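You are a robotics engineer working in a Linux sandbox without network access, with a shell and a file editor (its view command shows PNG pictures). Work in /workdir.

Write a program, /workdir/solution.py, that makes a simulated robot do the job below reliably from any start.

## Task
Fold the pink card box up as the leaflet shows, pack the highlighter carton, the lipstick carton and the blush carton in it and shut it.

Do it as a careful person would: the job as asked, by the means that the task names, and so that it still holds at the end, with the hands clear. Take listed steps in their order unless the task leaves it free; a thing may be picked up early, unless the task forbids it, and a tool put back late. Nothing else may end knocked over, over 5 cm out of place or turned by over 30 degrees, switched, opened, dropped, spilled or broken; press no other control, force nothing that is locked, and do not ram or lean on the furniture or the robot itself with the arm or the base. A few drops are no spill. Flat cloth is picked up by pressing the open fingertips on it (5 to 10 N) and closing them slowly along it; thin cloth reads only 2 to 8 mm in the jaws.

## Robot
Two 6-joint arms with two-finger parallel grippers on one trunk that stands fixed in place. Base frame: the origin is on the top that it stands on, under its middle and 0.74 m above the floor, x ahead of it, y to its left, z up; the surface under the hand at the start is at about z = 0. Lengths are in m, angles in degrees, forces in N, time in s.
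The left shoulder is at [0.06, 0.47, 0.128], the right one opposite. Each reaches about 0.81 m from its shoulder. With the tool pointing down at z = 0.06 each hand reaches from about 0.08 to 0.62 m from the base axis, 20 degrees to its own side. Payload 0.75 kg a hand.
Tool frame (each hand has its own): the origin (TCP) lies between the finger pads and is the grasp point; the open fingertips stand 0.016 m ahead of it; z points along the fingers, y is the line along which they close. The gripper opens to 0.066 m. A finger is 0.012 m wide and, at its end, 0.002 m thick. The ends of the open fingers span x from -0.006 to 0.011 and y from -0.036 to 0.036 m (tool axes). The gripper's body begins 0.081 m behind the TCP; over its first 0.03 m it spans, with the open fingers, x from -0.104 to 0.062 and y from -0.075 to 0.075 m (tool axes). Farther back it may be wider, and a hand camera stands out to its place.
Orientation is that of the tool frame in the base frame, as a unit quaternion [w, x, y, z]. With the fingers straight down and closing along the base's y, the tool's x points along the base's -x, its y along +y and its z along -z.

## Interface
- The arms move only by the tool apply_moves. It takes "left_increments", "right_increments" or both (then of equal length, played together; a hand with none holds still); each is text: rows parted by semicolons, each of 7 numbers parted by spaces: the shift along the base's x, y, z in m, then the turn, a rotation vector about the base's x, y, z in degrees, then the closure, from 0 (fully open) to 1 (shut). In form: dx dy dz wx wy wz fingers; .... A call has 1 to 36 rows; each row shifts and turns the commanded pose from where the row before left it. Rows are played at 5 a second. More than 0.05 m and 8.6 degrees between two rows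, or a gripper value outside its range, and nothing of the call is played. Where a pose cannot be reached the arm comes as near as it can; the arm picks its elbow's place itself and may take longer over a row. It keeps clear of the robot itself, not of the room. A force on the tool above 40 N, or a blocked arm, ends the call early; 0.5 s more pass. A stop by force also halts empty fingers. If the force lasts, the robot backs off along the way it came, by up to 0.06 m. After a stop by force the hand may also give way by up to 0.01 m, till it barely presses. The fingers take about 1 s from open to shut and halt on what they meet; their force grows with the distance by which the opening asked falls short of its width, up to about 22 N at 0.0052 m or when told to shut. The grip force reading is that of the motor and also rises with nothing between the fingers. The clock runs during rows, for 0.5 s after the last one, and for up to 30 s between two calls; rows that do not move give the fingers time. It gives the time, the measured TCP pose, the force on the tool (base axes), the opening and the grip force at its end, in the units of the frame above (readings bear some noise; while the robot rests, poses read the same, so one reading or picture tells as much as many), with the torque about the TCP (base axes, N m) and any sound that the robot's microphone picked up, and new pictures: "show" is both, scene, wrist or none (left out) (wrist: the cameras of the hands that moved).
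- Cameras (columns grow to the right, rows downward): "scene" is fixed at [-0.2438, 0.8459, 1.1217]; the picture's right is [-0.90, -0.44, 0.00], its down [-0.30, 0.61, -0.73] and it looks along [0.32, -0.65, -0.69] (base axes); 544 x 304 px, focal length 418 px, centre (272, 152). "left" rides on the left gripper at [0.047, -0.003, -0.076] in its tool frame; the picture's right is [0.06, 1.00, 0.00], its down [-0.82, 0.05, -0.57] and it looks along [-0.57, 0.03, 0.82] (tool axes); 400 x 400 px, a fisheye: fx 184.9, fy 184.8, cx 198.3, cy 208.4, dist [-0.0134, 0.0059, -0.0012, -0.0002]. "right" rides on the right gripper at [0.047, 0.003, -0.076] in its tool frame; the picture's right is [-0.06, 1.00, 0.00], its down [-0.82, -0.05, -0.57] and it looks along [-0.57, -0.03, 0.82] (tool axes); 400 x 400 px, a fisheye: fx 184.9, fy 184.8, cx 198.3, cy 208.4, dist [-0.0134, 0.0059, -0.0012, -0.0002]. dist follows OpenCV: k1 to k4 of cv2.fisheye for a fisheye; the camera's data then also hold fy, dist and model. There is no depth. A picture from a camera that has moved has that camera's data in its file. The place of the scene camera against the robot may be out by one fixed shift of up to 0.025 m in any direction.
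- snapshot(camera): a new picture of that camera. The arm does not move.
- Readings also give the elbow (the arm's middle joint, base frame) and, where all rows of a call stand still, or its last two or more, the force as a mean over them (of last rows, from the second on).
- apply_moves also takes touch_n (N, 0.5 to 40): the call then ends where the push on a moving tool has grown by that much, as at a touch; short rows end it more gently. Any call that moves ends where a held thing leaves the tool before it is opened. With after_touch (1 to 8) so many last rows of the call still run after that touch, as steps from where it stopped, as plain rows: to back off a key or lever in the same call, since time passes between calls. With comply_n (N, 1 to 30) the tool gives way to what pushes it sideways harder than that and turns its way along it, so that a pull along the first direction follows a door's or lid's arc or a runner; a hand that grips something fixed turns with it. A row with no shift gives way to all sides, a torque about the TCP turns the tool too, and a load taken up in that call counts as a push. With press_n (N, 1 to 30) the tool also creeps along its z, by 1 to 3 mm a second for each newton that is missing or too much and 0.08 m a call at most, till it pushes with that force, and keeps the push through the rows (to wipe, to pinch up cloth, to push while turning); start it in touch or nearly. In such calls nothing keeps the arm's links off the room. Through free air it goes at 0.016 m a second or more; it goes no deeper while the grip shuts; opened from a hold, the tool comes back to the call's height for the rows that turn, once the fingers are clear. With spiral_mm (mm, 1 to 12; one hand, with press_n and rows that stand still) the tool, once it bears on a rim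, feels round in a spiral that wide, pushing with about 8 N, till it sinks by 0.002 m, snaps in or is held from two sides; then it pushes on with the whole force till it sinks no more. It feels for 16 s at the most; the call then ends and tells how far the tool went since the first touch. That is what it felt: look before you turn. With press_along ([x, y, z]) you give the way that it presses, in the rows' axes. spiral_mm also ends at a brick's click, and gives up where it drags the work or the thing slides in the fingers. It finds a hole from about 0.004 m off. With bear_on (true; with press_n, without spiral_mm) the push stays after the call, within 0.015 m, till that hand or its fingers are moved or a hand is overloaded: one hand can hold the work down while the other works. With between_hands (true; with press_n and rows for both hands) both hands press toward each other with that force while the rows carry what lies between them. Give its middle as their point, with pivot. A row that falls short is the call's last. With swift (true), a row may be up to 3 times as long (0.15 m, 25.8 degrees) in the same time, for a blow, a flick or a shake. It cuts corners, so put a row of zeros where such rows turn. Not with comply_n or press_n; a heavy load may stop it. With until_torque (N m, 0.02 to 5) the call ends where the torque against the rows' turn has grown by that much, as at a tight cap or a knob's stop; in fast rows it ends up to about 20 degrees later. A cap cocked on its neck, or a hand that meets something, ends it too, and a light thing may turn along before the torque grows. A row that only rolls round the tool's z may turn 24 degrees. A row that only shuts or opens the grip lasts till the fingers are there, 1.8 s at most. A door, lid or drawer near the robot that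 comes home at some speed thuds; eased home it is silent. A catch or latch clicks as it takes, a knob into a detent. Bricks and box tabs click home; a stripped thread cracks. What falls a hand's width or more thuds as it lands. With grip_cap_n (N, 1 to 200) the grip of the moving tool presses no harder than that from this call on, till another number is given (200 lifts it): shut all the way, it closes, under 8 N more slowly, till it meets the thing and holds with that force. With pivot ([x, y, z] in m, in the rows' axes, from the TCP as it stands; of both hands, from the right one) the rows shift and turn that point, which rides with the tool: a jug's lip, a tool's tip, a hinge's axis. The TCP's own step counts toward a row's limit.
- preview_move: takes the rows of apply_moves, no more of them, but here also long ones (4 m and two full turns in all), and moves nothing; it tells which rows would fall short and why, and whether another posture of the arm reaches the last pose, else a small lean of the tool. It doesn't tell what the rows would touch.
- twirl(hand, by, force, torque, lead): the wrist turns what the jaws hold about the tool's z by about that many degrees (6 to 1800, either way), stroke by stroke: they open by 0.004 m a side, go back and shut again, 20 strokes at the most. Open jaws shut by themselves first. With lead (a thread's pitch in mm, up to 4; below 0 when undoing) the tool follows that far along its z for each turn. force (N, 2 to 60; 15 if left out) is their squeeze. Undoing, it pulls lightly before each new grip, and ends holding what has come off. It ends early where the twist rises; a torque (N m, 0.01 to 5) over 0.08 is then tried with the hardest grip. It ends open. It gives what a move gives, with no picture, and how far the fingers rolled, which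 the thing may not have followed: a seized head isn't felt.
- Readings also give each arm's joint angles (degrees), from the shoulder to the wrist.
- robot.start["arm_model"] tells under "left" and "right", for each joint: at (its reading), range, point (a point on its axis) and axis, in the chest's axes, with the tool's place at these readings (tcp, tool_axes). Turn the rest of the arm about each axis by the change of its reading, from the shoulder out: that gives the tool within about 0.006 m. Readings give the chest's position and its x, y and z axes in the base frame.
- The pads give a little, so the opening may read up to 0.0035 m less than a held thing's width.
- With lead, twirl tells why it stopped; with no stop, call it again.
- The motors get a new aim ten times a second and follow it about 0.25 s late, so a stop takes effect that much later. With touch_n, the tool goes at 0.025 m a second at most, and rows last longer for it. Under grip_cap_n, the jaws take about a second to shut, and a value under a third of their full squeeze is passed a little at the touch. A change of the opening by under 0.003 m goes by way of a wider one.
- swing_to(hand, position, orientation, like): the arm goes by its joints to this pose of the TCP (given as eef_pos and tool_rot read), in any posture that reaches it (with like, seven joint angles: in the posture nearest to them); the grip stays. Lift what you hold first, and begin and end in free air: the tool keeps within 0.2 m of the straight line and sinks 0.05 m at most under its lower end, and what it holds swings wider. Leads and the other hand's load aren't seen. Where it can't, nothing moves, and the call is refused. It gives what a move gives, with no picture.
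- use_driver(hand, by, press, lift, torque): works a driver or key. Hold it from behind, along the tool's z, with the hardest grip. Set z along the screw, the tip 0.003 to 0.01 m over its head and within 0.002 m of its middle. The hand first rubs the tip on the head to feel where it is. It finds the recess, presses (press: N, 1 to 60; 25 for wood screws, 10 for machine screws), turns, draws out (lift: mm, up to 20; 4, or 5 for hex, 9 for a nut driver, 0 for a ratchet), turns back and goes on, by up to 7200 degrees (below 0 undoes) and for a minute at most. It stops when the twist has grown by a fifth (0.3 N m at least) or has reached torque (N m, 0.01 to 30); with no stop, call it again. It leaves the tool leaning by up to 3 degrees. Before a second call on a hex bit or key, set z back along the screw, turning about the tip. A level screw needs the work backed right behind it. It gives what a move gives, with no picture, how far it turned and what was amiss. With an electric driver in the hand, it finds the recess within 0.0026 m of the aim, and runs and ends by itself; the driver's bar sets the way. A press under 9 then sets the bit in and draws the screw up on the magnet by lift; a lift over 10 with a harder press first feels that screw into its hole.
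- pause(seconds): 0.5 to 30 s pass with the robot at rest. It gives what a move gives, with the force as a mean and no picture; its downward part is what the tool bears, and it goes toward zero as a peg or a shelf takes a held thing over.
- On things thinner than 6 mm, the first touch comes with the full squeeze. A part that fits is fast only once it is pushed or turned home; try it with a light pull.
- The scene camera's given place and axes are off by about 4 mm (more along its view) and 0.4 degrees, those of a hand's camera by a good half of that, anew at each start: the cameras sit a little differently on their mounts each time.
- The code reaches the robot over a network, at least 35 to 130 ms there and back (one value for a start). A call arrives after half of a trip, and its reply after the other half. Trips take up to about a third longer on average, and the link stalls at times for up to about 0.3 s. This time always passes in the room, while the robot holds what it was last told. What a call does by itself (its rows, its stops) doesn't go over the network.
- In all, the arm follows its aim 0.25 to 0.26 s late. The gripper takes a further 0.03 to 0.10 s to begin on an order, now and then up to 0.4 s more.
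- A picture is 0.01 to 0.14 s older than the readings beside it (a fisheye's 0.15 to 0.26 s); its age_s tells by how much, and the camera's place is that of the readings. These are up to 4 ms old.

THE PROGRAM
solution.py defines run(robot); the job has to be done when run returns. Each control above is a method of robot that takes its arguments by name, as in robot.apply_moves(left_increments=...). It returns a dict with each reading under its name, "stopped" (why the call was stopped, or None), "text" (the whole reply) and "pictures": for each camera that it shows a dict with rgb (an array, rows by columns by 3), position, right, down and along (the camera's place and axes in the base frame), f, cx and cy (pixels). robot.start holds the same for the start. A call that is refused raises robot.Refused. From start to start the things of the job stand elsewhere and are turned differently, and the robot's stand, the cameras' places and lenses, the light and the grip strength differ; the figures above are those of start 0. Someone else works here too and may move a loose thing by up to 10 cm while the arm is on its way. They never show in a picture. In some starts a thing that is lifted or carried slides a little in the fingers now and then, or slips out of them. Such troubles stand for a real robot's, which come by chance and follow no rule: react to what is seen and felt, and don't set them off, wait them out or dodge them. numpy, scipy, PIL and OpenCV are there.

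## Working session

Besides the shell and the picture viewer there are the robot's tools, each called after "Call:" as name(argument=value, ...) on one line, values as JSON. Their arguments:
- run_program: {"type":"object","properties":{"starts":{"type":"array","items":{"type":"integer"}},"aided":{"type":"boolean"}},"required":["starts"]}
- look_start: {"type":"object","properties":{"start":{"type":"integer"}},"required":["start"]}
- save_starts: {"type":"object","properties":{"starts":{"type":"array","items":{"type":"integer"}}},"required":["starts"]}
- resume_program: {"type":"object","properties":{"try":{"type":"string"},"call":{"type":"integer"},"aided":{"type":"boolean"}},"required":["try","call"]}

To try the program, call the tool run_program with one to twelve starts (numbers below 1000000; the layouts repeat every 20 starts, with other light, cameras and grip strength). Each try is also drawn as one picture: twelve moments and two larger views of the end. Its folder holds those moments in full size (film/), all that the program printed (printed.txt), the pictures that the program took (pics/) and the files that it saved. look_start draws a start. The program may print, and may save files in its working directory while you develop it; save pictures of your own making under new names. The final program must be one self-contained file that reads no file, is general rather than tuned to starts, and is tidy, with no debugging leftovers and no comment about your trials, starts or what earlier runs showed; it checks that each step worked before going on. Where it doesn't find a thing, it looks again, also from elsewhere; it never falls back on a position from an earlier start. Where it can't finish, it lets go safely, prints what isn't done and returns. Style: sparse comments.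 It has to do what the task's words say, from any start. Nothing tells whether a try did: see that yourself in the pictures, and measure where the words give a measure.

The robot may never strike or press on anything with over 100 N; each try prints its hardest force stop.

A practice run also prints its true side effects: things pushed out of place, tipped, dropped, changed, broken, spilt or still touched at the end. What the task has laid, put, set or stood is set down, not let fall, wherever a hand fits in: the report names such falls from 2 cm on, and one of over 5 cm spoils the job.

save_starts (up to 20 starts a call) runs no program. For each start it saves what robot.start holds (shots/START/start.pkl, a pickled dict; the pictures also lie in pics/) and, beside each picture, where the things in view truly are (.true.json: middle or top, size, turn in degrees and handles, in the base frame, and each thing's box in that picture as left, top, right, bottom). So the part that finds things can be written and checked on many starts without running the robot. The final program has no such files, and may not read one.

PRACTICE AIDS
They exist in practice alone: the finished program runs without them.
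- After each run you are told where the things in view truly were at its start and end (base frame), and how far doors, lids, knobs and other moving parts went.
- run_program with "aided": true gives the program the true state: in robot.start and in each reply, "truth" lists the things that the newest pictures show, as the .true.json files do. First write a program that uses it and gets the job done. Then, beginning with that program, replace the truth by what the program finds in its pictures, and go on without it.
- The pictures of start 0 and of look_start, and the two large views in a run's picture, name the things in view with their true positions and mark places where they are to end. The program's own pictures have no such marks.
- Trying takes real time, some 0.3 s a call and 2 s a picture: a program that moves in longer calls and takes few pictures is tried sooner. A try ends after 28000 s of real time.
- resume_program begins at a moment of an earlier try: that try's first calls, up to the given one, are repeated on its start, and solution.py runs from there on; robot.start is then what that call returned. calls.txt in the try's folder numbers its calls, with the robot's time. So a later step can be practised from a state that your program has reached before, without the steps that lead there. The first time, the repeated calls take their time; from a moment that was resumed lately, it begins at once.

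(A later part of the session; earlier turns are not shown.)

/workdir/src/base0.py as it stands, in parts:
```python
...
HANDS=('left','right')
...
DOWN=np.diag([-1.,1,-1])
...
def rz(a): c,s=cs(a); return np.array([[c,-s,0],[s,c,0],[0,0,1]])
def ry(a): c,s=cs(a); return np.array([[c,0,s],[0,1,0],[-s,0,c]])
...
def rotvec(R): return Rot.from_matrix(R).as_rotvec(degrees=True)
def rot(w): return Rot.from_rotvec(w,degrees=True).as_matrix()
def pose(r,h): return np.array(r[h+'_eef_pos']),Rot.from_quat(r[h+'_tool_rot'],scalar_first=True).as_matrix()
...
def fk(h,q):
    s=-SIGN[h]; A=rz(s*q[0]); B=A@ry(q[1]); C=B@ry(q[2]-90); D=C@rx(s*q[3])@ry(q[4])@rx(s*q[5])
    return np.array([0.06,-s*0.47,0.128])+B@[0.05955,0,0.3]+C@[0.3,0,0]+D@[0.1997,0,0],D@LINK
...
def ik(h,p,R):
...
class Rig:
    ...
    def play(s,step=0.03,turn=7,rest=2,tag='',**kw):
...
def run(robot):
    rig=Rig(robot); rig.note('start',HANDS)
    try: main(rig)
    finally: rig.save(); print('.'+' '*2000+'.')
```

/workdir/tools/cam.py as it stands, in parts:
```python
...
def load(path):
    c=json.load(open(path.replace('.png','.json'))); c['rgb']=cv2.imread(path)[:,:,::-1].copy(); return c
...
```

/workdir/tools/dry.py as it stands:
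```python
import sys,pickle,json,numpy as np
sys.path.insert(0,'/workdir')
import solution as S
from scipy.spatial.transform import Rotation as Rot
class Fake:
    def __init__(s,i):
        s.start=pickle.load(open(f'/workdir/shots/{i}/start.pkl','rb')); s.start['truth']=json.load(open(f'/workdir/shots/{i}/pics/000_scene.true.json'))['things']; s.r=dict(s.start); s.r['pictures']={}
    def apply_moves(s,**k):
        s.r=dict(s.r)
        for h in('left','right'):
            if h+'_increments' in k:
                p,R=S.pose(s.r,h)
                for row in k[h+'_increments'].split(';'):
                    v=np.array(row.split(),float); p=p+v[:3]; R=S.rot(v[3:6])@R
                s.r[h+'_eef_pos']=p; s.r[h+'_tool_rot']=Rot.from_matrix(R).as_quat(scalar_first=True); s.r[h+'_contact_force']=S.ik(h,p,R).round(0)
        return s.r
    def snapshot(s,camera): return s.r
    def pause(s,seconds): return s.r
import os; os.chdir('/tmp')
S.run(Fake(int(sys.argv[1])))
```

View /workdir/v/a.png

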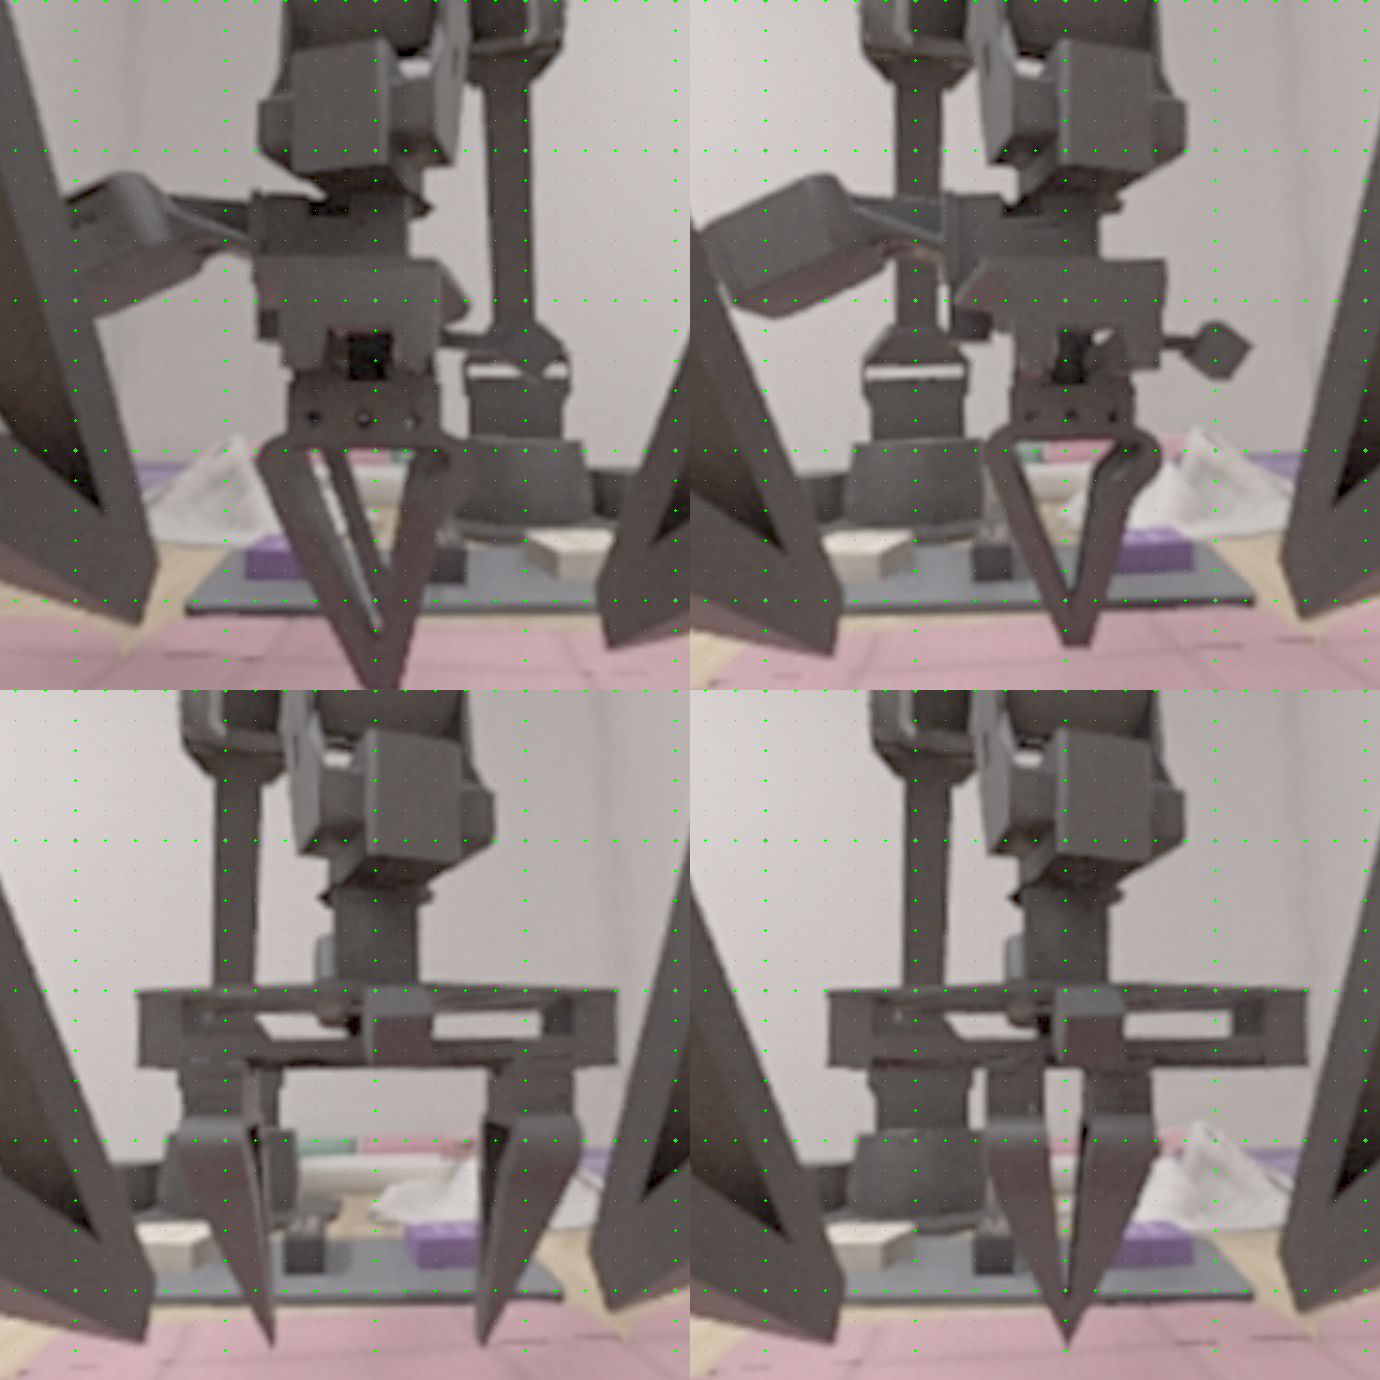

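```bash
cd /workdir
cat > tools/stiff.py <<'EOF'
import sys,glob; sys.path.insert(0,'/workdir/tools')
from flatfit import *
np.set_printoptions(precision=2)
def jac(h,q):
    p,R=fk(h,q); J=np.zeros((6,6))
    for i in range(6):
        p2,R2=fk(h,q+np.eye(6)[i]*0.01); J[:3,i]=(p2-p)/np.radians(0.01); J[3:,i]=rotvec(R2@R.T)/0.01
    return J
if __name__=='__main__':
  D=[]
  for f in sorted(glob.glob('runs/004*/log.pkl'))+['runs/003_start0/log.pkl']:
    L=pickle.load(open(f,'rb'))[:33]
    for r0,r in zip(L,L[1:]):
        for h in HANDS:
            if np.abs(r['cmd'][h][1]-r0['cmd'][h][1]).sum()+np.abs(r['cmd'][h][0]-r0['cmd'][h][0]).sum()<1e-4: continue
            q=ik(h,*pose(r,h)); qc=ik(h,*r['cmd'][h][:2]); tau=jac(h,q).T@np.r_[r[h+'_contact_force'],r[h+'_torque']]
            (p0,R0,_),(p1,R1,_)=r0['cmd'][h],r['cmd'][h]; v=qc-ik(h,p1+(p0-p1)*0.1,rot(rotvec(R0@R1.T)*0.1)@R1)
            D.append((q-qc,tau,v,q))
  D=np.array(D)
  im=np.full((800,1500,3),255,np.uint8)
  for j in range(6):
    A=np.c_[np.radians(D[:,0,j]),np.ones(len(D))]; c=np.linalg.lstsq(A,D[:,1,j],rcond=None)[0]; print(j,'kp',c,'res',np.std(A@c-D[:,1,j]),'tau sd',D[:,1,j].std())
    for s in(1,-1):
        m=D[:,2,j]*s>0.3; print('    dir',s,m.sum(),'dq',D[m,0,j].mean().round(2),D[m,0,j].std().round(2),'tau',D[m,1,j].mean().round(2),D[m,1,j].std().round(2))
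EOF
python3 tools/stiff.py
```

```text
0 kp [-1.78 -0.08] res 0.3775905809889145 tau sd 0.3776922648296357
    dir 1 47 dq -0.11 0.23 tau 0.01 0.44
    dir -1 34 dq -0.17 0.28 tau -0.02 0.34
1 kp [1.82 0.35] res 0.38194795538673276 tau sd 0.38277808122048285
    dir 1 60 dq -0.4 0.28 tau 0.35 0.37
    dir -1 33 dq 0.99 0.5 tau 0.21 0.34
2 kp [92.22 -0.31] res 1.21980934827139 tau sd 1.7733922386972227
    dir 1 48 dq -0.3 0.61 tau -1.73 0.42
    dir -1 59 dq 0.96 0.55 tau 1.81 0.5
3 kp [-0.43  0.03] res 0.09864702518000937 tau sd 0.09908357407178994
    dir 1 31 dq -0.84 1.87 tau 0.06 0.09
    dir -1 36 dq 0.06 0.83 tau 0.01 0.08
4 kp [-32.34   0.33] res 1.0343933733589576 tau sd 1.1391413578337328
    dir 1 37 dq -0.17 0.69 tau 0.91 0.8
    dir -1 65 dq 0.64 0.9 tau -0.34 1.09
5 kp [-0.01  0.  ] res 0.034015101290406025 tau sd 0.034016522949261295
    dir 1 57 dq 0.06 0.59 tau -0.0 0.03
    dir -1 63 dq 0.55 1.74 tau 0.0 0.04
```

```bash
cd /workdir; cat > exp/e5.py <<'EOF'
def main(rig):
    h='left'
    rig.play(left=[([0.25,0.08,0.12],rz(-70)@ry(-15)@DOWN,1)],rest=0,tag='big')
    for i in range(5): rig.play(left=[(None,None,None,1)],rest=0,tag='wait')
    rig.play(left=[([0.25,0.12,0.08],None,1)],rest=0,tag='big')
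    for i in range(5): rig.play(left=[(None,None,None,1)],rest=0,tag='wait')
    q=ik(h,*rig.cmd[h][:2])
    for j in range(6):
        for d in [0.4]*7+[-0.4]*10+[0.4]*3:
            q=q+np.eye(6)[j]*d
            rig.play(left=[fk(h,q)+(None,1)],rest=0,tag='j%d'%j)
EOF
sed -i "s/print('.'+' '\*2000+'.')/print('='*1200)/" src/base0.py; cat src/base0.py exp/e5.py > solution.py
```

```text
(no output)
```

Call:
run_program(starts=[2], aided=true)

```text
start 2: the program ran to its end; ended at 109 s after 132 calls; force stops 0; side effects: none; picture: runs/006_start2/film.png
truly, at the start (base frame, m): pink card box middle [0.192, -0.033, 0.001], turned -98.0 degrees; highlighter carton middle [0.066, -0.263, 0.017], turned -83.0 degrees; pink card box inside top [0.194, -0.034, 0.003], turned -98.0 degrees; lipstick carton middle [0.154, -0.261, 0.019], turned -94.0 degrees; blush carton middle [0.242, -0.259, 0.017], turned -97.0 degrees; white wash cloth middle [0.305, -0.442, 0.019], its own corners [[0.378, -0.394, 0.003], [0.371, -0.505, 0.003], [0.236, -0.401, 0.003], [0.378, -0.367, 0.013]], 36% lying open; lilac tray middle [0.44, -0.705, 0.018], turned -90.0 degrees; pink card box right lid wing middle [0.358, -0.165, 0.001], turned to 0.0 degrees (shut 90.0, open 0.0); narrow work board middle [0.154, -0.261, 0.004], turned -89.0 degrees; pink card box right back ear middle [0.266, -0.162, 0.001], turned to 0.0 degrees (shut 90.0, open 0.0); white tray middle [0.125, -0.662, 0.018], turned -90.0 degrees
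truly, at the end (base frame, m): pink card box middle [0.192, -0.033, 0.001], turned -98.0 degrees; highlighter carton middle [0.066, -0.263, 0.017], turned -83.0 degrees; pink card box inside top [0.194, -0.034, 0.003], turned -98.0 degrees; lipstick carton middle [0.154, -0.261, 0.019], turned -94.0 degrees; blush carton middle [0.242, -0.259, 0.017], turned -97.0 degrees; pink card box left side middle [0.209, 0.083, 0.001], turned to -0.0 degrees (shut 90.0, open 0.0); pink card box left back ear middle [0.299, 0.07, 0.001], turned to 0.0 degrees (shut 90.0, open 0.0); pink card box left front ear middle [0.118, 0.096, 0.001], turned to -0.0 degrees (shut 90.0, open 0.0); pink card box left lid wing middle [0.388, 0.047, 0.001], turned to 0.0 degrees (shut 90.0, open 0.0); pink card box back wall middle [0.284, -0.046, 0.001], turned to -0.0 degrees (shut 90.0, open 0.0); pink card box front wall middle [0.101, -0.021, 0.001], turned to -0.0 degrees (shut 90.0, open 0.0); pink card box lid middle [0.37, -0.059, 0.001], turned to -0.0 degrees (shut 90.0, open 0.0); pink card box wall top middle [0.073, -0.016, 0.001], turned to -0.0 degrees (shut 90.0, open 0.0); pink card box inner wall middle [0.044, -0.012, 0.001], turned to -0.0 degrees (shut 90.0, open 0.0); white wash cloth middle [0.305, -0.442, 0.019], its own corners [[0.378, -0.394, 0.003], [0.371, -0.505, 0.003], [0.236, -0.401, 0.003], [0.378, -0.367, 0.013]], 36% lying open; pink card box lid flap middle [0.453, -0.07, 0.001], turned to 0.0 degrees (shut 90.0, open 0.0)
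truly, parts that move: pink card box right lid wing turns from 90 (shut) to 0 (open) degrees: 0 at the start, 0 to 0 on the way, 0 at the end; pink card box right back ear turns from 90 (shut) to 0 (open) degrees: 0 at the start, 0 to 0 on the way, 0 at the end; pink card box left side turns from 90 (shut) to 0 (open) degrees: -0 at the start, -0 to -0 on the way, -0 at the end; pink card box left back ear turns from 90 (shut) to 0 (open) degrees: 0 at the start, 0 to 0 on the way, 0 at the end; pink card box left front ear turns from 90 (shut) to 0 (open) degrees: -0 at the start, -0 to -0 on the way, -0 at the end; pink card box back wall turns from 90 (shut) to 0 (open) degrees: -0 at the start, -0 to -0 on the way, -0 at the end; pink card box left lid wing turns from 90 (shut) to 0 (open) degrees: 0 at the start, 0 to 0 on the way, 0 at the end; pink card box front wall turns from 90 (shut) to 0 (open) degrees: -0 at the start, -0 to -0 on the way, -0 at the end
2.   79.3] e[-0.4  2.  -0.7] w[-0.2  0.1  0. ] F[0.3, -0.9, 0.8] o0.0  
#121 j5 t=99.8 | l p[249.5 122.   79.3] e[-0.5  2.  -0.7] w[-0.2 -0.1 -0.1] F[0.2, -0.1, -0.2] o0.0  
#122 j5 t=100.6 | l p[249.4 121.9  79.3] e[-0.6  1.9 -0.7] w[-0.2 -0.  -0.3] F[-0.3, -0.1, 0.0] o0.0  
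#123 j5 t=101.4 | l p[249.4 121.9  79.3] e[-0.6  1.9 -0.7] w[-0.3  0.1  0.1] F[-0.3, -0.3, 1.4] o0.0  
#124 j5 t=102.2 | l p[249.3 121.9  79.3] e[-0.7  1.9 -0.7] w[-0.3  0.1 -0. ] F[0.0, -0.9, 0.4] o0.0  
#125 j5 t=103.0 | l p[249.2 121.9  79.3] e[-0.8  1.9 -0.7] w[-0.3  0.1 -0.1] F[0.2, -0.8, -1.0] o0.0  
#126 j5 t=103.8 | l p[249.1 121.8  79.3] e[-0.9  1.8 -0.7] w[-0.2  0.1 -0.2] F[0.0, -0.8, 0.1] o0.0  
#127 j5 t=104.5 | l p[249.1 121.8  79.3] e[-0.9  1.8 -0.7] w[-0.2  0.2  0.2] F[-0.2, -0.2, -0.1] o0.0  
#128 j5 t=105.3 | l p[249.  121.8  79.3] e[-1.   1.8 -0.7] w[-0.2  0.2 -0. ] F[0.3, 0.6, 0.6] o0.0  
#129 j5 t=106.2 | l p[248.9 121.7  79.3] e[-1.1  1.7 -0.7] w[-0.3  0.2 -0. ] F[0.0, -0.2, 0.1] o0.0  
#130 j5 t=107.0 | l p[249.  121.8  79.2] e[-1.   1.8 -0.8] w[-0.2  0.1  0.1] F[0.9, -0.4, 0.2] o0.0  
#131 j5 t=107.8 | l p[249.1 121.8  79.2] e[-0.9  1.8 -0.8] w[-0.2 -0.  -0.3] F[0.1, 0.0, 0.8] o0.0  
#132 j5 t=108.6 | l p[249.3 122.   79.2] e[-0.7  2.  -0.8] w[-0.2  0.  -0.3] F[0.6, -0.9, 0.6] o0.0  
================================================================================================================================================================================================================================================================================================================================================================================================================================================================================================================================================================================================================================================================================================================================================================================================================================================================================================================================================================================================================================================================================================================================================================================================================================================
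```

```bash
cd /workdir; cat > tools/trk.py <<'EOF'
import sys,glob; sys.path.insert(0,'/workdir/tools')
from stiff import *
L=pickle.load(open('runs/006_start2/log.pkl','rb')); h='left'
for r in L[1:13]:
    q=ik(h,*pose(r,h)); print(r['tag'],q-ik(h,*r['cmd'][h][:2]),jac(h,q).T@np.r_[r[h+'_contact_force'],r[h+'_torque']])
for j in range(6):
    R=[r for r in L if r['tag']=='j%d'%j]; E=np.array([ik(h,*pose(r,h))-ik(h,*r['cmd'][h][:2]) for r in R]); T=np.array([jac(h,ik(h,*pose(r,h))).T@np.r_[r[h+'_contact_force'],r[h+'_torque']] for r in R])
    print(j,' '.join('%.2f'%v for v in E[:,j]),'others',np.ptp(E,axis=0)); print('   tau',' '.join('%.1f'%v for v in T[:,j]))
EOF
python3 tools/trk.py
```

```text
big [-0.44 -0.54  0.88  0.24  0.12 -0.27] [-0.07  0.6   2.05 -0.08  1.21 -0.02]
wait [-0.44 -0.34  0.67  0.24  0.13 -0.27] [0.35 0.33 1.97 0.07 1.28 0.  ]
wait [-0.41 -0.37  0.69  0.17  0.04 -0.21] [ 0.64  0.04  1.64  0.2   1.16 -0.01]
wait [-0.42 -0.35  0.64  0.17  0.07 -0.22] [-0.11  0.32  1.9  -0.11  1.23 -0.01]
wait [-0.42 -0.32  0.58  0.17  0.1  -0.22] [ 0.1   0.18  1.36 -0.03  0.9  -0.03]
wait [-0.44 -0.4   0.67  0.24 -0.07 -0.27] [-0.23  0.16  1.25 -0.11  0.82  0.03]
big [-0.38  0.45 -0.23  0.14  0.41 -0.28] [-0.05 -0.   -2.03 -0.03 -1.21 -0.03]
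wait [-0.47  0.35  0.05  0.39  0.3  -0.52] [ 0.27 -0.14 -1.94  0.12 -1.04 -0.01]
wait [-0.46  0.33  0.08  0.39  0.29 -0.51] [-0.14  0.47 -1.92 -0.03 -1.25 -0.01]
wait [-0.47  0.32  0.1   0.39  0.28 -0.52] [-0.01 -0.3  -2.27 -0.03 -1.2  -0.05]
wait [-0.46  0.29  0.13  0.39  0.28 -0.52] [ 0.49 -0.1  -1.85  0.14 -1.03 -0.06]
wait [-0.47  0.28  0.15  0.39  0.27 -0.53] [-0.02  0.44 -1.32  0.01 -0.9   0.  ]
0 -0.58 -0.49 -0.48 -0.40 -0.26 -0.24 -0.38 0.08 -0.02 0.15 0.05 -0.03 -0.00 0.00 -0.05 0.05 0.03 -0.23 -0.21 -0.27 others [0.73 0.24 0.5  0.26 0.89 0.54]
   tau -0.3 0.2 -0.1 0.2 -0.3 0.2 0.1 0.2 -0.1 -0.0 -0.1 -0.1 -0.0 -0.1 0.2 -0.1 0.2 -0.2 -0.1 -0.1
1 -0.43 -0.77 -0.77 -0.64 -0.64 -0.90 -0.82 -0.21 0.15 0.44 0.53 0.53 0.46 0.35 0.53 0.70 0.69 0.26 -0.16 -0.46 others [0.12 1.6  0.18 0.22 0.7  0.5 ]
   tau -0.2 -0.9 -0.4 -0.4 0.0 -0.9 -0.4 -0.2 0.8 0.6 1.0 0.9 1.2 0.3 0.5 1.1 0.9 0.2 -0.0 0.0
2 0.42 0.15 0.45 0.38 0.11 0.40 0.28 0.66 0.82 1.14 1.40 0.95 0.99 1.04 0.86 1.00 1.05 0.66 0.41 0.48 others [0.18 0.2  1.3  0.35 0.75 0.49]
   tau -1.1 -1.3 -1.4 -1.1 -0.8 -0.9 -1.2 -0.2 1.7 1.5 1.9 1.2 1.3 1.5 1.6 1.9 1.6 -0.9 -1.1 -0.9
3 -0.02 0.13 0.14 0.23 -0.02 -0.02 -0.05 0.35 0.28 0.69 0.62 0.55 0.47 0.33 0.78 0.76 0.64 -0.07 0.28 0.36 others [0.16 0.16 0.29 0.85 0.59 0.7 ]
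   tau 0.1 -0.0 -0.0 -0.1 -0.0 0.0 -0.1 0.1 0.1 -0.1 0.1 -0.0 -0.0 0.1 0.0 0.1 0.2 0.0 -0.1 -0.1
4 -0.72 -0.63 -0.45 -0.41 -0.38 -0.19 -0.60 -0.20 -0.22 -0.07 0.02 0.23 -0.07 0.04 -0.08 -0.20 -0.18 -0.41 -0.30 -0.60 others [0.12 0.09 0.16 0.3  0.95 0.68]
   tau -0.7 -0.9 -0.3 0.4 0.2 0.1 -0.4 0.2 -0.0 0.2 0.6 0.5 0.3 0.1 0.5 0.1 -0.0 0.1 0.2 0.1
5 -0.18 -0.01 -0.48 -0.68 -0.79 -0.64 -0.51 -0.35 -0.39 -0.66 -0.26 -0.45 -0.53 -0.63 -0.23 -0.51 -0.52 -0.17 -0.59 -0.74 others [0.12 0.05 0.15 0.56 0.18 0.79]
   tau 0.0 0.0 -0.0 -0.0 0.0 0.0 0.0 0.0 -0.0 -0.0 -0.0 -0.0 -0.0 0.0 -0.1 -0.1 -0.0 0.0 0.0 0.0
```

```bash
cd /workdir
cat > src/kin.py <<'EOF'
import math

import cv2
import numpy as np
from scipy.ndimage import gaussian_filter, gaussian_filter1d, map_coordinates
from scipy.optimize import least_squares
from scipy.spatial.transform import Rotation

# Lengths are in mm and angles in degrees throughout.
HANDS = ("left", "right")
SIGN = {"left": 1.0, "right": -1.0}
OTHER = {"left": "right", "right": "left"}
X, Y, Z = np.eye(3)


def cos(a):
    return math.cos(math.radians(a))


def sin(a):
    return math.sin(math.radians(a))


def rx(a):
    c, s = cos(a), sin(a)
    return np.array([[1, 0, 0], [0, c, -s], [0, s, c]])


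def ry(a):
    c, s = cos(a), sin(a)
    return np.array([[c, 0, s], [0, 1, 0], [-s, 0, c]])


def rz(a):
    c, s = cos(a), sin(a)
    return np.array([[c, -s, 0], [s, c, 0], [0, 0, 1]])


def rot(w):
    return cv2.Rodrigues(np.radians(np.asarray(w, float)))[0]


def rotvec(R):
    return Rotation.from_matrix(R).as_rotvec(degrees=True)


def vec(*v):
    return np.array(v, float)


def norm(v):
    return np.linalg.norm(v, axis=-1)


def unit(v):
    v = np.asarray(v, float)
    return v / (norm(v)[..., None] + 1e-12)


def wrap(a, period=360):
    return (a + period / 2) % period - period / 2


# ---------------------------------------------------------------- arms

LINK = np.array([[0, 0, 1.0], [0, 1, 0], [-1, 0, 0]])
UPPER, FORE, HAND = vec(59.55, 0, 300), 300.0, 199.7
LIMITS = np.array([[-175, 175], [-104, 70], [14, 178], [-175, 175], [-105, 126], [-175, 175.0]])
SLACK = vec(0.2, 0.62, 0.37, 0.25, 0.22, 0.1)
SAG = vec(-0.1, -0.05, 0.6, 0.1, -0.1, 0)
STROKE = 66.0


def shoulder(hand):
    return vec(60, 470 * SIGN[hand], 128)


def fk(hand, q):
    s = -SIGN[hand]
    upper = rz(s * q[0]) @ ry(q[1])
    fore = upper @ ry(q[2] - 90)
    tool = fore @ rx(s * q[3]) @ ry(q[4]) @ rx(s * q[5])
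    return shoulder(hand) + upper @ UPPER + fore[:, 0] * FORE + tool[:, 0] * HAND, tool @ LINK


def ik(hand, p, R):
    s = -SIGN[hand]
    w = p - HAND * R[:, 2] - shoulder(hand)
    a, d = norm(UPPER), norm(w)
    if d > a + FORE - 0.1:
        return None
    turn = math.degrees(math.atan2(w[1], w[0]))
    rise = math.degrees(math.atan2(w[2], math.hypot(w[0], w[1])) + math.acos((a * a + d * d - FORE**2) / (2 * a * d)))
    fore = rise - 180 + math.degrees(math.acos((a * a + FORE**2 - d * d) / (2 * a * FORE)))
    lean = math.degrees(math.atan2(UPPER[2], UPPER[0])) - rise
    M = (rz(turn) @ ry(-fore)).T @ R @ LINK.T
    first, last = math.atan2(M[1, 0], -M[2, 0]), math.atan2(M[0, 1], M[0, 2])
    bend = math.acos(min(1.0, M[0, 0]))
    return vec(s * turn, lean, 90 - fore - lean, s * math.degrees(first), math.degrees(bend), s * math.degrees(last))


def in_reach(q):
    return q is not None and bool(np.all(q > LIMITS[:, 0]) and np.all(q < LIMITS[:, 1]))


def read_pose(reply, hand):
    w, x, y, z = reply[hand + "_tool_rot"]
    return 1000 * np.array(reply[hand + "_eef_pos"]), Rotation.from_quat([x, y, z, w]).as_matrix()

EOF
cat > src/base1.py <<'EOF'
import pickle
np.set_printoptions(precision=1, suppress=True, linewidth=200)
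DOWN=np.diag([-1.,1,-1])
TIP=vec(4,0,15.5)
CAL={2:dict(left=[0.12,0.02,-0.09,-0.08,-0.09,-3.9,-0.6,2.55,0.28,0.2,-0.08,-0.03],right=[-0.72,0.11,-0.06,1.5,0.61,2.23,0.69,-1.07,0.71,-0.06,-0.1,0.03],box=(192.1,-33.4,-8.12))}
def frame(z,x):
    z=unit(z); x=unit(np.asarray(x,float)-z*np.dot(x,z)); return np.column_stack([x,np.cross(z,x),z])
class Unreach(Exception): pass
class Arm:
    def __init__(s,h,r,off):
        s.h=h; s.off=np.array(off[:6],float); s.sag=SAG.copy(); s.gap=r[h+'_opening']*1000; s.sync(r)
    def sync(s,r):
        s.cmd=read_pose(r,s.h); s.read(r); s.goal=s.true; s.qgoal=s.q.copy(); s.lean=np.clip(s.sag,-SLACK,SLACK)
    def read(s,r):
        s.q=ik(s.h,*read_pose(r,s.h))+s.off; s.true=fk(s.h,s.q)
    def path(s,wps,step,turn):
        (p0,R0),g0=s.goal,s.gap; out=[]; t0=p0+R0@TIP
        for wp in wps:
            t,R,g=wp[:3]; R=R0 if R is None else R; t=t0 if t is None else np.array(t,float); g=g0 if g is None else g
            w=rotvec(R@R0.T); n=wp[3] if len(wp)>3 else int(max(1,np.ceil(norm(t-t0)/step),np.ceil(norm(w)/turn)))
            for i in range(1,n+1):
                Ri=rot(w*i/n)@R0; p=t0+(t-t0)*i/n-Ri@TIP; q=ik(s.h,p,Ri)
                if q is None or not in_reach(q-s.off): raise Unreach((s.h,t,q))
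                out.append((p,Ri,g0+(g-g0)*i/n,q))
            t0,R0,g0=t,R,g
        return out
    def row(s,p,R,g,q):
        s.lean=np.clip(s.lean+3*(q-s.qgoal),-SLACK,SLACK); s.qgoal=q; s.goal=(p,R); s.gap=g
        pc,Rc=fk(s.h,q-s.off-s.sag+s.lean); row=np.r_[(pc-s.cmd[0])/1000,rotvec(Rc@s.cmd[1].T),np.clip(1-g/STROKE,0,1)]; s.cmd=(pc,Rc)
        return ' '.join('%.6f'%v for v in row)
    def tip(s): return s.true[0]+s.true[1]@TIP
    def miss(s): return s.tip()-s.goal[0]-s.goal[1]@TIP
class Rig:
    def __init__(s,robot,cal):
        s.robot=robot; s.r=robot.start; s.arm={h:Arm(h,s.r,cal[h]) for h in HANDS}; s.log=[]; s.n=0; s.box=cal['box']; s.last=''
    def P(s,*p): return rz(s.box[2])@vec(*p)+vec(s.box[0],s.box[1],0)
    def R(s,R): return rz(s.box[2])@R
    def B(s,p): return rz(-s.box[2])@(p-vec(s.box[0],s.box[1],0))
    def play(s,tag='',step=30,turn=6.5,rest=0,**kw):
        P={h:s.arm[h].path([(None if w[0] is None else s.P(*w[0]),None if w[1] is None else s.R(w[1]))+tuple(w[2:]) for w in kw.pop(h)],step,turn) for h in HANDS if h in kw}
        n=max(map(len,P.values()))+rest; show=kw.pop('show',None)
        for a in range(0,n,36):
            k=dict(kw)
            for h in P: k[h+'_increments']=';'.join(s.arm[h].row(*P[h][min(i,len(P[h])-1)]) for i in range(a,min(n,a+36)))
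            if show and a+36>=n: k['show']=show
            s.r=s.robot.apply_moves(**k); s.n+=1
            for h in HANDS: s.arm[h].read(s.r)
            s.note(tag,list(P))
            if s.r['stopped']:
                for h in P: s.arm[h].sync(s.r)
                break
        return s.r
    def settle(s,*hs,tol=1.0,n=4):
        for i in range(n):
            hs=[h for h in hs if norm(s.arm[h].miss())>tol]
            if not hs: break
            for h in hs:
                a=s.arm[h]; e=a.q-a.qgoal
                if i==0: continue
                new=np.clip(a.lean-3*e,-SLACK,SLACK); a.sag=a.sag+0.8*e; a.lean=new
            s.play('settle',**{h:[(None,None,None,1)] for h in hs})
    def note(s,tag,hs):
        r=s.r; s.log.append(dict(r,tag=tag,n=s.n,q={h:s.arm[h].q for h in HANDS},qgoal={h:s.arm[h].qgoal for h in HANDS},cmd={h:s.arm[h].cmd for h in HANDS},box=s.box))
        msg='#%d %s t=%.0f'%(s.n,tag,r['time'])
        for h in hs:
            a=s.arm[h]; msg+=' |%s %s e%s F%s o%.1f'%(h[0],s.B(a.tip()),rz(-s.box[2])@a.miss(),(rz(-s.box[2])@r.get(h+'_mean force',r[h+'_contact_force'])).round().astype(int),r[h+'_opening']*1000)
        extra=[l for l in r['text'].split('\n') if not l.startswith(('left_','right_','chest','time','left joints','right joints'))]
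        print(' '.join(msg.split()).replace('[ ','['),extra or '',s.truth(r))
    def truth(s,r):
        o=[]
        for t in r.get('truth',[]):
            if t['name']=='pink card box': o.insert(0,'box %s %d/%d'%(' '.join('%d'%round(v*1000) for v in t['centre']),t['yaw']+90,t['tilt']))
            elif 'now' in t and abs(t['now'])>0.5: o.append('%s=%.0f'%(''.join(w[0] for w in t['name'][14:].split()),t['now']))
        o=' '.join(o)
        if o==s.last: return ''
        s.last=o; return 'T '+o
    def snap(s,cam,tag=''):
        r=s.robot.snapshot(camera=cam); s.n+=1; s.r={**s.r,**r}; s.note('snap '+tag,[]); return r
    def save(s): pickle.dump(s.log,open('log.pkl','wb'))
def run(robot):
    rig=Rig(robot,CAL[2]); rig.note('start',HANDS)
    try: main(rig)
    finally: rig.save(); print('='*2500)
EOF
cat > exp/e6.py <<'EOF'
def main(rig):
    RH=rz(90)@ry(-30)@DOWN
    RL=frame([0,-sin(40),-cos(40)],[-1,0,0])
    rig.play('go',right=[((0,-150,150),RH,66),((0,-40,25),RH,66)],left=[((0,220,150),RL,0),((0,152,15),RL,0)],show='both')
    rig.settle('left','right')
    rig.play('hold',right=[((0,-40,-6),RH,66)],left=[((0,152,-1),RL,0)],step=5)
    rig.play('push',left=[((0,145,-1),RL,0)],step=3)
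    rig.play('push',left=[((0,138,-1),RL,0)],step=3)
    def arc(a,r): return ((0,91+r*cos(a),r*sin(a)),RL,0)
    for a in (5,10,15,20,30,40): rig.play('lift',left=[arc(a,46)],step=3)
    rig.snap('left');rig.snap('right')
    rig.play('back',left=[arc(20,40),arc(3,55)],step=5)
    rig.play('wait',left=[arc(3,55)],rest=15)
    for a,r in ((60,40),(90,40),(120,50)):
        rig.play('fold',left=[arc(b,r if b>90 else 40) for b in range(5,a+6,10)],step=8)
        rig.play('back',left=[arc(b,r if b>90 else 40) for b in range(a-5,0,-10)],step=12)
        rig.play('wait',left=[arc(5,40)],rest=15)
    rig.snap('left');rig.snap('right')
EOF
cat > mk <<'EOF'
#!/bin/bash
cat src/kin.py src/base1.py exp/$1.py > solution.py
EOF
chmod +x mk; ./mk e6; sed -i 's/S.pose(/S.read_pose(/; s/p=p+v\[:3\]/p=p+v[:3]*1000/; s/_eef_pos.\]=p;/_eef_pos'"'"']=p\/1000;/; s/s.r\[h+._contact_force.\]=S.ik(h,p,R).round(0)/s.r["text"]=str(S.ik(h,p,R).round(0))/' tools/dry.py; python3 tools/dry.py 2 | cut -c1-200 | head -12
```

```text
#0 start t=0 |l [127.2 526.5 254.7] e[-0. 0. 0.] F[0 0 -1] o66.1 |r [252.2 -382.5 260.1] e[0. -0. -0.] F[0 0 0] o66.1  T box 192 -33 1 -8/0
#1 go t=0 |l [2.8 147.1 15.3] e[2.8 -4.9 0.3] F[0 0 -1] o66.1 |r [-0.9 -33.9 25.8] e[-0.9 6.1 0.8] F[0 0 0] o66.1 ['[ 70.   8. 125.  19.  18. -33.]'] 
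#2 settle t=0 |l [2.8 147.1 15.3] e[2.8 -4.9 0.3] F[0 0 -1] o66.1 |r [-0.9 -33.9 25.8] e[-0.9 6.1 0.8] F[0 0 0] o66.1 ['[ 70.   8. 125.  19.  18. -33.]'] 
#3 settle t=0 |l [-0.8 154.5 19.4] e[-0.8 2.5 4.4] F[0 0 -1] o66.1 |r [1.8 -43.3 29.3] e[1.8 -3.3 4.3] F[0 0 0] o66.1 ['[ 70.   6. 127.  18.  18. -32.]'] 
#4 settle t=0 |l [1.1 149. 11.5] e[1.1 -3. -3.5] F[0 0 -1] o66.1 |r [-1.7 -36.2 21.7] e[-1.7 3.8 -3.3] F[0 0 0] o66.1 ['[ 70.   8. 126.  19.  18. -33.]'] 
#5 settle t=0 |l [-1.4 154.9 18.6] e[-1.4 2.9 3.6] F[0 0 -1] o66.1 |r [1.6 -44. 28.3] e[1.6 -4. 3.3] F[0 0 0] o66.1 ['[ 70.   6. 127.  18.  18. -32.]'] 
#6 hold t=0 |l [-1.5 156.5 -5. ] e[-1.5 4.5 -4. ] F[0 0 -1] o66.1 |r [1.4 -45.1 -10.5] e[1.4 -5.1 -4.5] F[0 0 0] o66.1 ['[ 70.  12. 128.  28.  12. -42.]'] 
#7 push t=0 |l [0.1 144.6 -1.9] e[0.1 -0.4 -0.9] F[0 0 -1] o66.1 ['[ 52.  11. 135.  82.  28. -25.]'] 
#8 push t=0 |l [-0.2 138. -2.3] e[-0.2 0. -1.3] F[0 0 -1] o66.1 ['[ 53.  12. 134.  81.  28. -24.]'] 
#9 lift t=0 |l [0.8 134.7 11.4] e[0.8 -2.1 7.4] F[0 0 -1] o66.1 ['[ 53.  10. 133.  79.  28. -22.]'] 
#10 lift t=0 |l [0.1 134.1 15.5] e[0.1 -2.2 7.5] F[0 0 -1] o66.1 ['[ 53.   9. 133.  78.  28. -20.]'] 
#11 lift t=0 |l [0. 133.3 19.4] e[0. -2.1 7.5] F[0 0 -1] o66.1 ['[ 53.   8. 133.  76.  28. -18.]'] 
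```

```bash
cd /workdir; sed -i 's/ry(-30)/ry(-15)/; s/(0,-40,/(0,-75,/g' exp/e6.py; ./mk e6; python3 tools/dry.py 2 | cut -c1-200 | tail -6
```

```text
#25 fold t=0 |l [0. 61.6 40.2] e[0. -0.7 -0.8] F[0 0 -1] o66.1 ['[ 62.  13. 119.  60.  26.   7.]'] 
#26 back t=0 |l [-1.1 135.4 -0.8] e[-1.1 4.6 -4.3] F[0 0 -1] o66.1 ['[ 53.  12. 133.  80.  27. -21.]'] 
#27 wait t=0 |l [-1.1 135.4 -0.8] e[-1.1 4.6 -4.3] F[0 0 -1] o66.1 ['[ 53.  12. 133.  80.  27. -21.]'] 
#28 snap t=0 ['[ 53.  12. 133.  80.  27. -21.]'] 
#29 snap t=0 ['[ 53.  12. 133.  80.  27. -21.]'] 
========================================================================================================================================================================================================
```

Call:
run_program(starts=[2], aided=true)

```text
start 2: the program ran to its end; ended at 53 s after 29 calls; force stops 0; side effects: order box is still touched; order box left side is still touched; picture: runs/007_start2/film.png
truly, at the start (base frame, m): pink card box middle [0.192, -0.033, 0.001], turned -98.0 degrees; highlighter carton middle [0.066, -0.263, 0.017], turned -83.0 degrees; pink card box inside top [0.194, -0.034, 0.003], turned -98.0 degrees; lipstick carton middle [0.154, -0.261, 0.019], turned -94.0 degrees; blush carton middle [0.242, -0.259, 0.017], turned -97.0 degrees; white wash cloth middle [0.305, -0.442, 0.019], its own corners [[0.378, -0.394, 0.003], [0.371, -0.505, 0.003], [0.236, -0.401, 0.003], [0.378, -0.367, 0.013]], 36% lying open; lilac tray middle [0.44, -0.705, 0.018], turned -90.0 degrees; pink card box right lid wing middle [0.358, -0.165, 0.001], turned to 0.0 degrees (shut 90.0, open 0.0); narrow work board middle [0.154, -0.261, 0.004], turned -89.0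 degrees; pink card box right back ear middle [0.266, -0.162, 0.001], turned to 0.0 degrees (shut 90.0, open 0.0); white tray middle [0.125, -0.662, 0.018], turned -90.0 degrees
truly, at the end (base frame, m): pink card box middle [0.194, -0.028, 0.001], turned -98.0 degrees; highlighter carton middle [0.066, -0.263, 0.017], turned -83.0 degrees; pink card box inside top [0.195, -0.028, 0.003], turned -98.0 degrees; lipstick carton middle [0.154, -0.261, 0.019], turned -94.0 degrees; blush carton middle [0.242, -0.259, 0.017], turned -97.0 degrees; pink card box left side middle [0.211, 0.088, 0.001], turned to -0.1 degrees (shut 90.0, open 0.0); pink card box right side middle [0.177, -0.145, 0.001], turned to 0.2 degrees (shut 90.0, open 0.0); pink card box left back ear middle [0.301, 0.075, 0.001], turned to 0.1 degrees (shut 90.0, open 0.0); pink card box left front ear middle [0.12, 0.101, 0.001], turned to 0.1 degrees (shut 90.0, open 0.0); pink card box right front ear middle [0.086, -0.131, 0.001], turned to 0.0 degrees (shut 90.0, open 0.0); pink card box right back ear middle [0.267, -0.157, 0.001], turned to 0.1 degrees (shut 90.0, open 0.0); pink card box front wall middle [0.103, -0.015, 0.001], turned to 0.0 degrees (shut 90.0, open 0.0); pink card box back wall middle [0.285, -0.041, 0.001], turned to 0.1 degrees (shut 90.0, open 0.0); pink card box wall top middle [0.074, -0.011, 0.001], turned to -0.0 degrees (shut 90.0, open 0.0); narrow work board middle [0.154, -0.261, 0.004], turned -89.0 degrees; pink card box inner wall middle [0.045, -0.007, 0.001], turned to -0.0 degrees (shut 90.0, open 0.0)
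truly, parts that move: pink card box right lid wing turns from 90 (shut) to 0 (open) degrees: 0 at the start, 0 to 0 on the way, 0 at the end; pink card box right back ear turns from 90 (shut) to 0 (open) degrees: 0 at the start, 0 to 0.1 on the way, 0.1 at the end; pink card box left side turns from 90 (shut) to 0 (open) degrees: -0 at the start, -0.1 to 0.2 on the way, -0.1 at the end; pink card box right side turns from 90 (shut) to 0 (open) degrees: -0 at the start, -0 to 0.2 on the way, 0.2 at the end; pink card box left back ear turns from 90 (shut) to 0 (open) degrees: 0 at the start, 0 to 0.1 on the way, 0.1 at the end; pink card box left front ear turns from 90 (shut) to 0 (open) degrees: -0 at the start, -0 to 0.1 on the way, 0.1 at the end; pink card box right front ear turns from 90 (shut) to 0 (open) degrees: -0 at the start, -0 to -0 on the way, 0 at the end; pink card box front wall turns from 90 (shut) to 0 (open) degrees: -0 at the start, -0 to -0 on the way, 0 at the end
===================================================================================================================================================================================================================================================================================================================================================================================================================================================================================================================================================================================================================================================================================================================================================================================================================================================================================================================================================================================================================================================================================================================================================================================================================================================================================================================================================================================================================================================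================================================================================================================================================================================================================================================================================================================================================================================================================================================================================================================================================================================================================================================================================================================================================================================================================================================================================================================================================================================================================================================================================================================================================
```

```bash
cd /workdir; cat > pr <<'EOF'
#!/bin/bash
d=$(ls -d runs/${1}* | tail -1); echo $d; grep -v '^=====' $d/printed.txt | cut -c1-${2:-260}
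EOF
chmod +x pr; ./pr
```

```text
runs/007_start2
#0 start t=0 |l [127.2 526.5 254.7] e[-0. 0. 0.] F[0 0 -1] o66.1 |r [252.2 -382.5 260.1] e[0. -0. -0.] F[0 0 0] o66.1  T box 192 -33 1 -8/0
#1 go t=4 |l [-2.2 150.8 18.6] e[-2.2 -1.2 3.6] F[-2 3 1] o0.0 |r [-1. -76.2 26. ] e[-1. -1.2 1. ] F[0 -5 1] o66.1  
#2 settle t=5 |l [-1.9 150. 18.6] e[-1.9 -2. 3.6] F[-3 3 2] o0.0 |r [-1. -75.9 26.1] e[-1. -0.9 1.1] F[-1 -5 1] o66.1  
#3 settle t=6 |l [1.5 151.9 16.7] e[1.5 -0.1 1.7] F[-2 2 3] o0.0 |r [-0.3 -75.3 24.4] e[-0.3 -0.3 -0.6] F[0 -5 1] o66.1  
#4 settle t=7 |l [-0. 152.9 13.3] e[-0. 0.9 -1.7] F[-4 2 2] o0.0  
#5 settle t=8 |l [-0.2 151. 15.7] e[-0.2 -1. 0.7] F[2 -1 -4] o0.0  
#6 hold t=10 |l [-0.4 150.9 1.1] e[-0.4 -1.1 2.1] F[-2 5 13] o0.0 |r [-0.8 -71. 4.5] e[-0.8 4. 10.5] F[-1 -7 23] o65.8  T box 193 -30 1 -8/0
#7 push t=11 |l [1.3 148.2 1. ] e[1.3 3.2 2. ] F[-9 17 15] o0.0  
#8 push t=12 |l [14.3 147.7 1.1] e[14.3 9.7 2.1] F[-4 22 19] o0.0  
#9 lift t=13 |l [13.4 147.6 1. ] e[13.4 10.8 -3. ] F[1 12 1] o0.0  
#10 lift t=14 |l [10. 147.5 1.3] e[10. 11.2 -6.7] F[2 10 -4] o0.0  
#11 lift t=15 |l [-2.1 135.3 9.5] e[-2.1 -0.1 -2.4] F[0 0 -4] o0.0  
#12 lift t=16 |l [-1.8 135.4 13. ] e[-1.8 1.1 -2.8] F[-1 1 -4] o0.0  
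#13 lift t=17 |l [-1.1 131.9 19.3] e[-1.1 1.1 -3.7] F[0 -1 -4] o0.0  
#14 lift t=18 |l [-1.7 127.2 26.7] e[-1.7 0.9 -2.8] F[0 0 -4] o0.0  
#15 snap t=18 ['taken'] 
#16 snap t=18 ['taken'] 
#17 back t=21 |l [0.6 142.7 3.6] e[0.6 -3.2 0.7] F[1 -5 4] o0.0  T box 193 -29 1 -8/0
#18 wait t=25 |l [0.5 143.1 3.4] e[0.5 -2.8 0.5] F[1 -4 5] o0.0  
#19 fold t=27 |l [-0.9 109.2 33. ] e[-0.9 1.3 -3.3] F[-1 1 -2] o0.0  
#20 back t=29 |l [1.1 130.6 3.3] e[1.1 -0.2 -0.2] F[1 0 5] o0.0  
#21 wait t=33 |l [1.2 130.7 3.1] e[1.2 -0.2 -0.3] F[0 0 6] o0.0  T box 194 -29 1 -8/0
#22 fold t=35 |l [-1. 88.8 35. ] e[-1. 1.3 -4.8] F[-3 4 2] o0.0  
#23 back t=38 |l [-0.1 130.3 3.3] e[-0.1 -0.5 -0.1] F[-2 3 8] o0.0  T box 194 -28 1 -8/0
#24 wait t=42 |l [0.1 130.4 3.2] e[0.1 -0.4 -0.3] F[0 0 7] o0.0  
#25 fold t=46 |l [-1.5 63.9 34.4] e[-1.5 1.6 -6.5] F[-2 4 1] o0.0  
#26 back t=49 |l [0.9 131.5 3.3] e[0.9 0.7 -0.2] F[-2 3 13] o0.0  
#27 wait t=53 |l [1. 131.5 3.2] e[1. 0.7 -0.3] F[0 2 11] o0.0  
#28 snap t=53 ['taken'] 
#29 snap t=53 ['taken'] 
```

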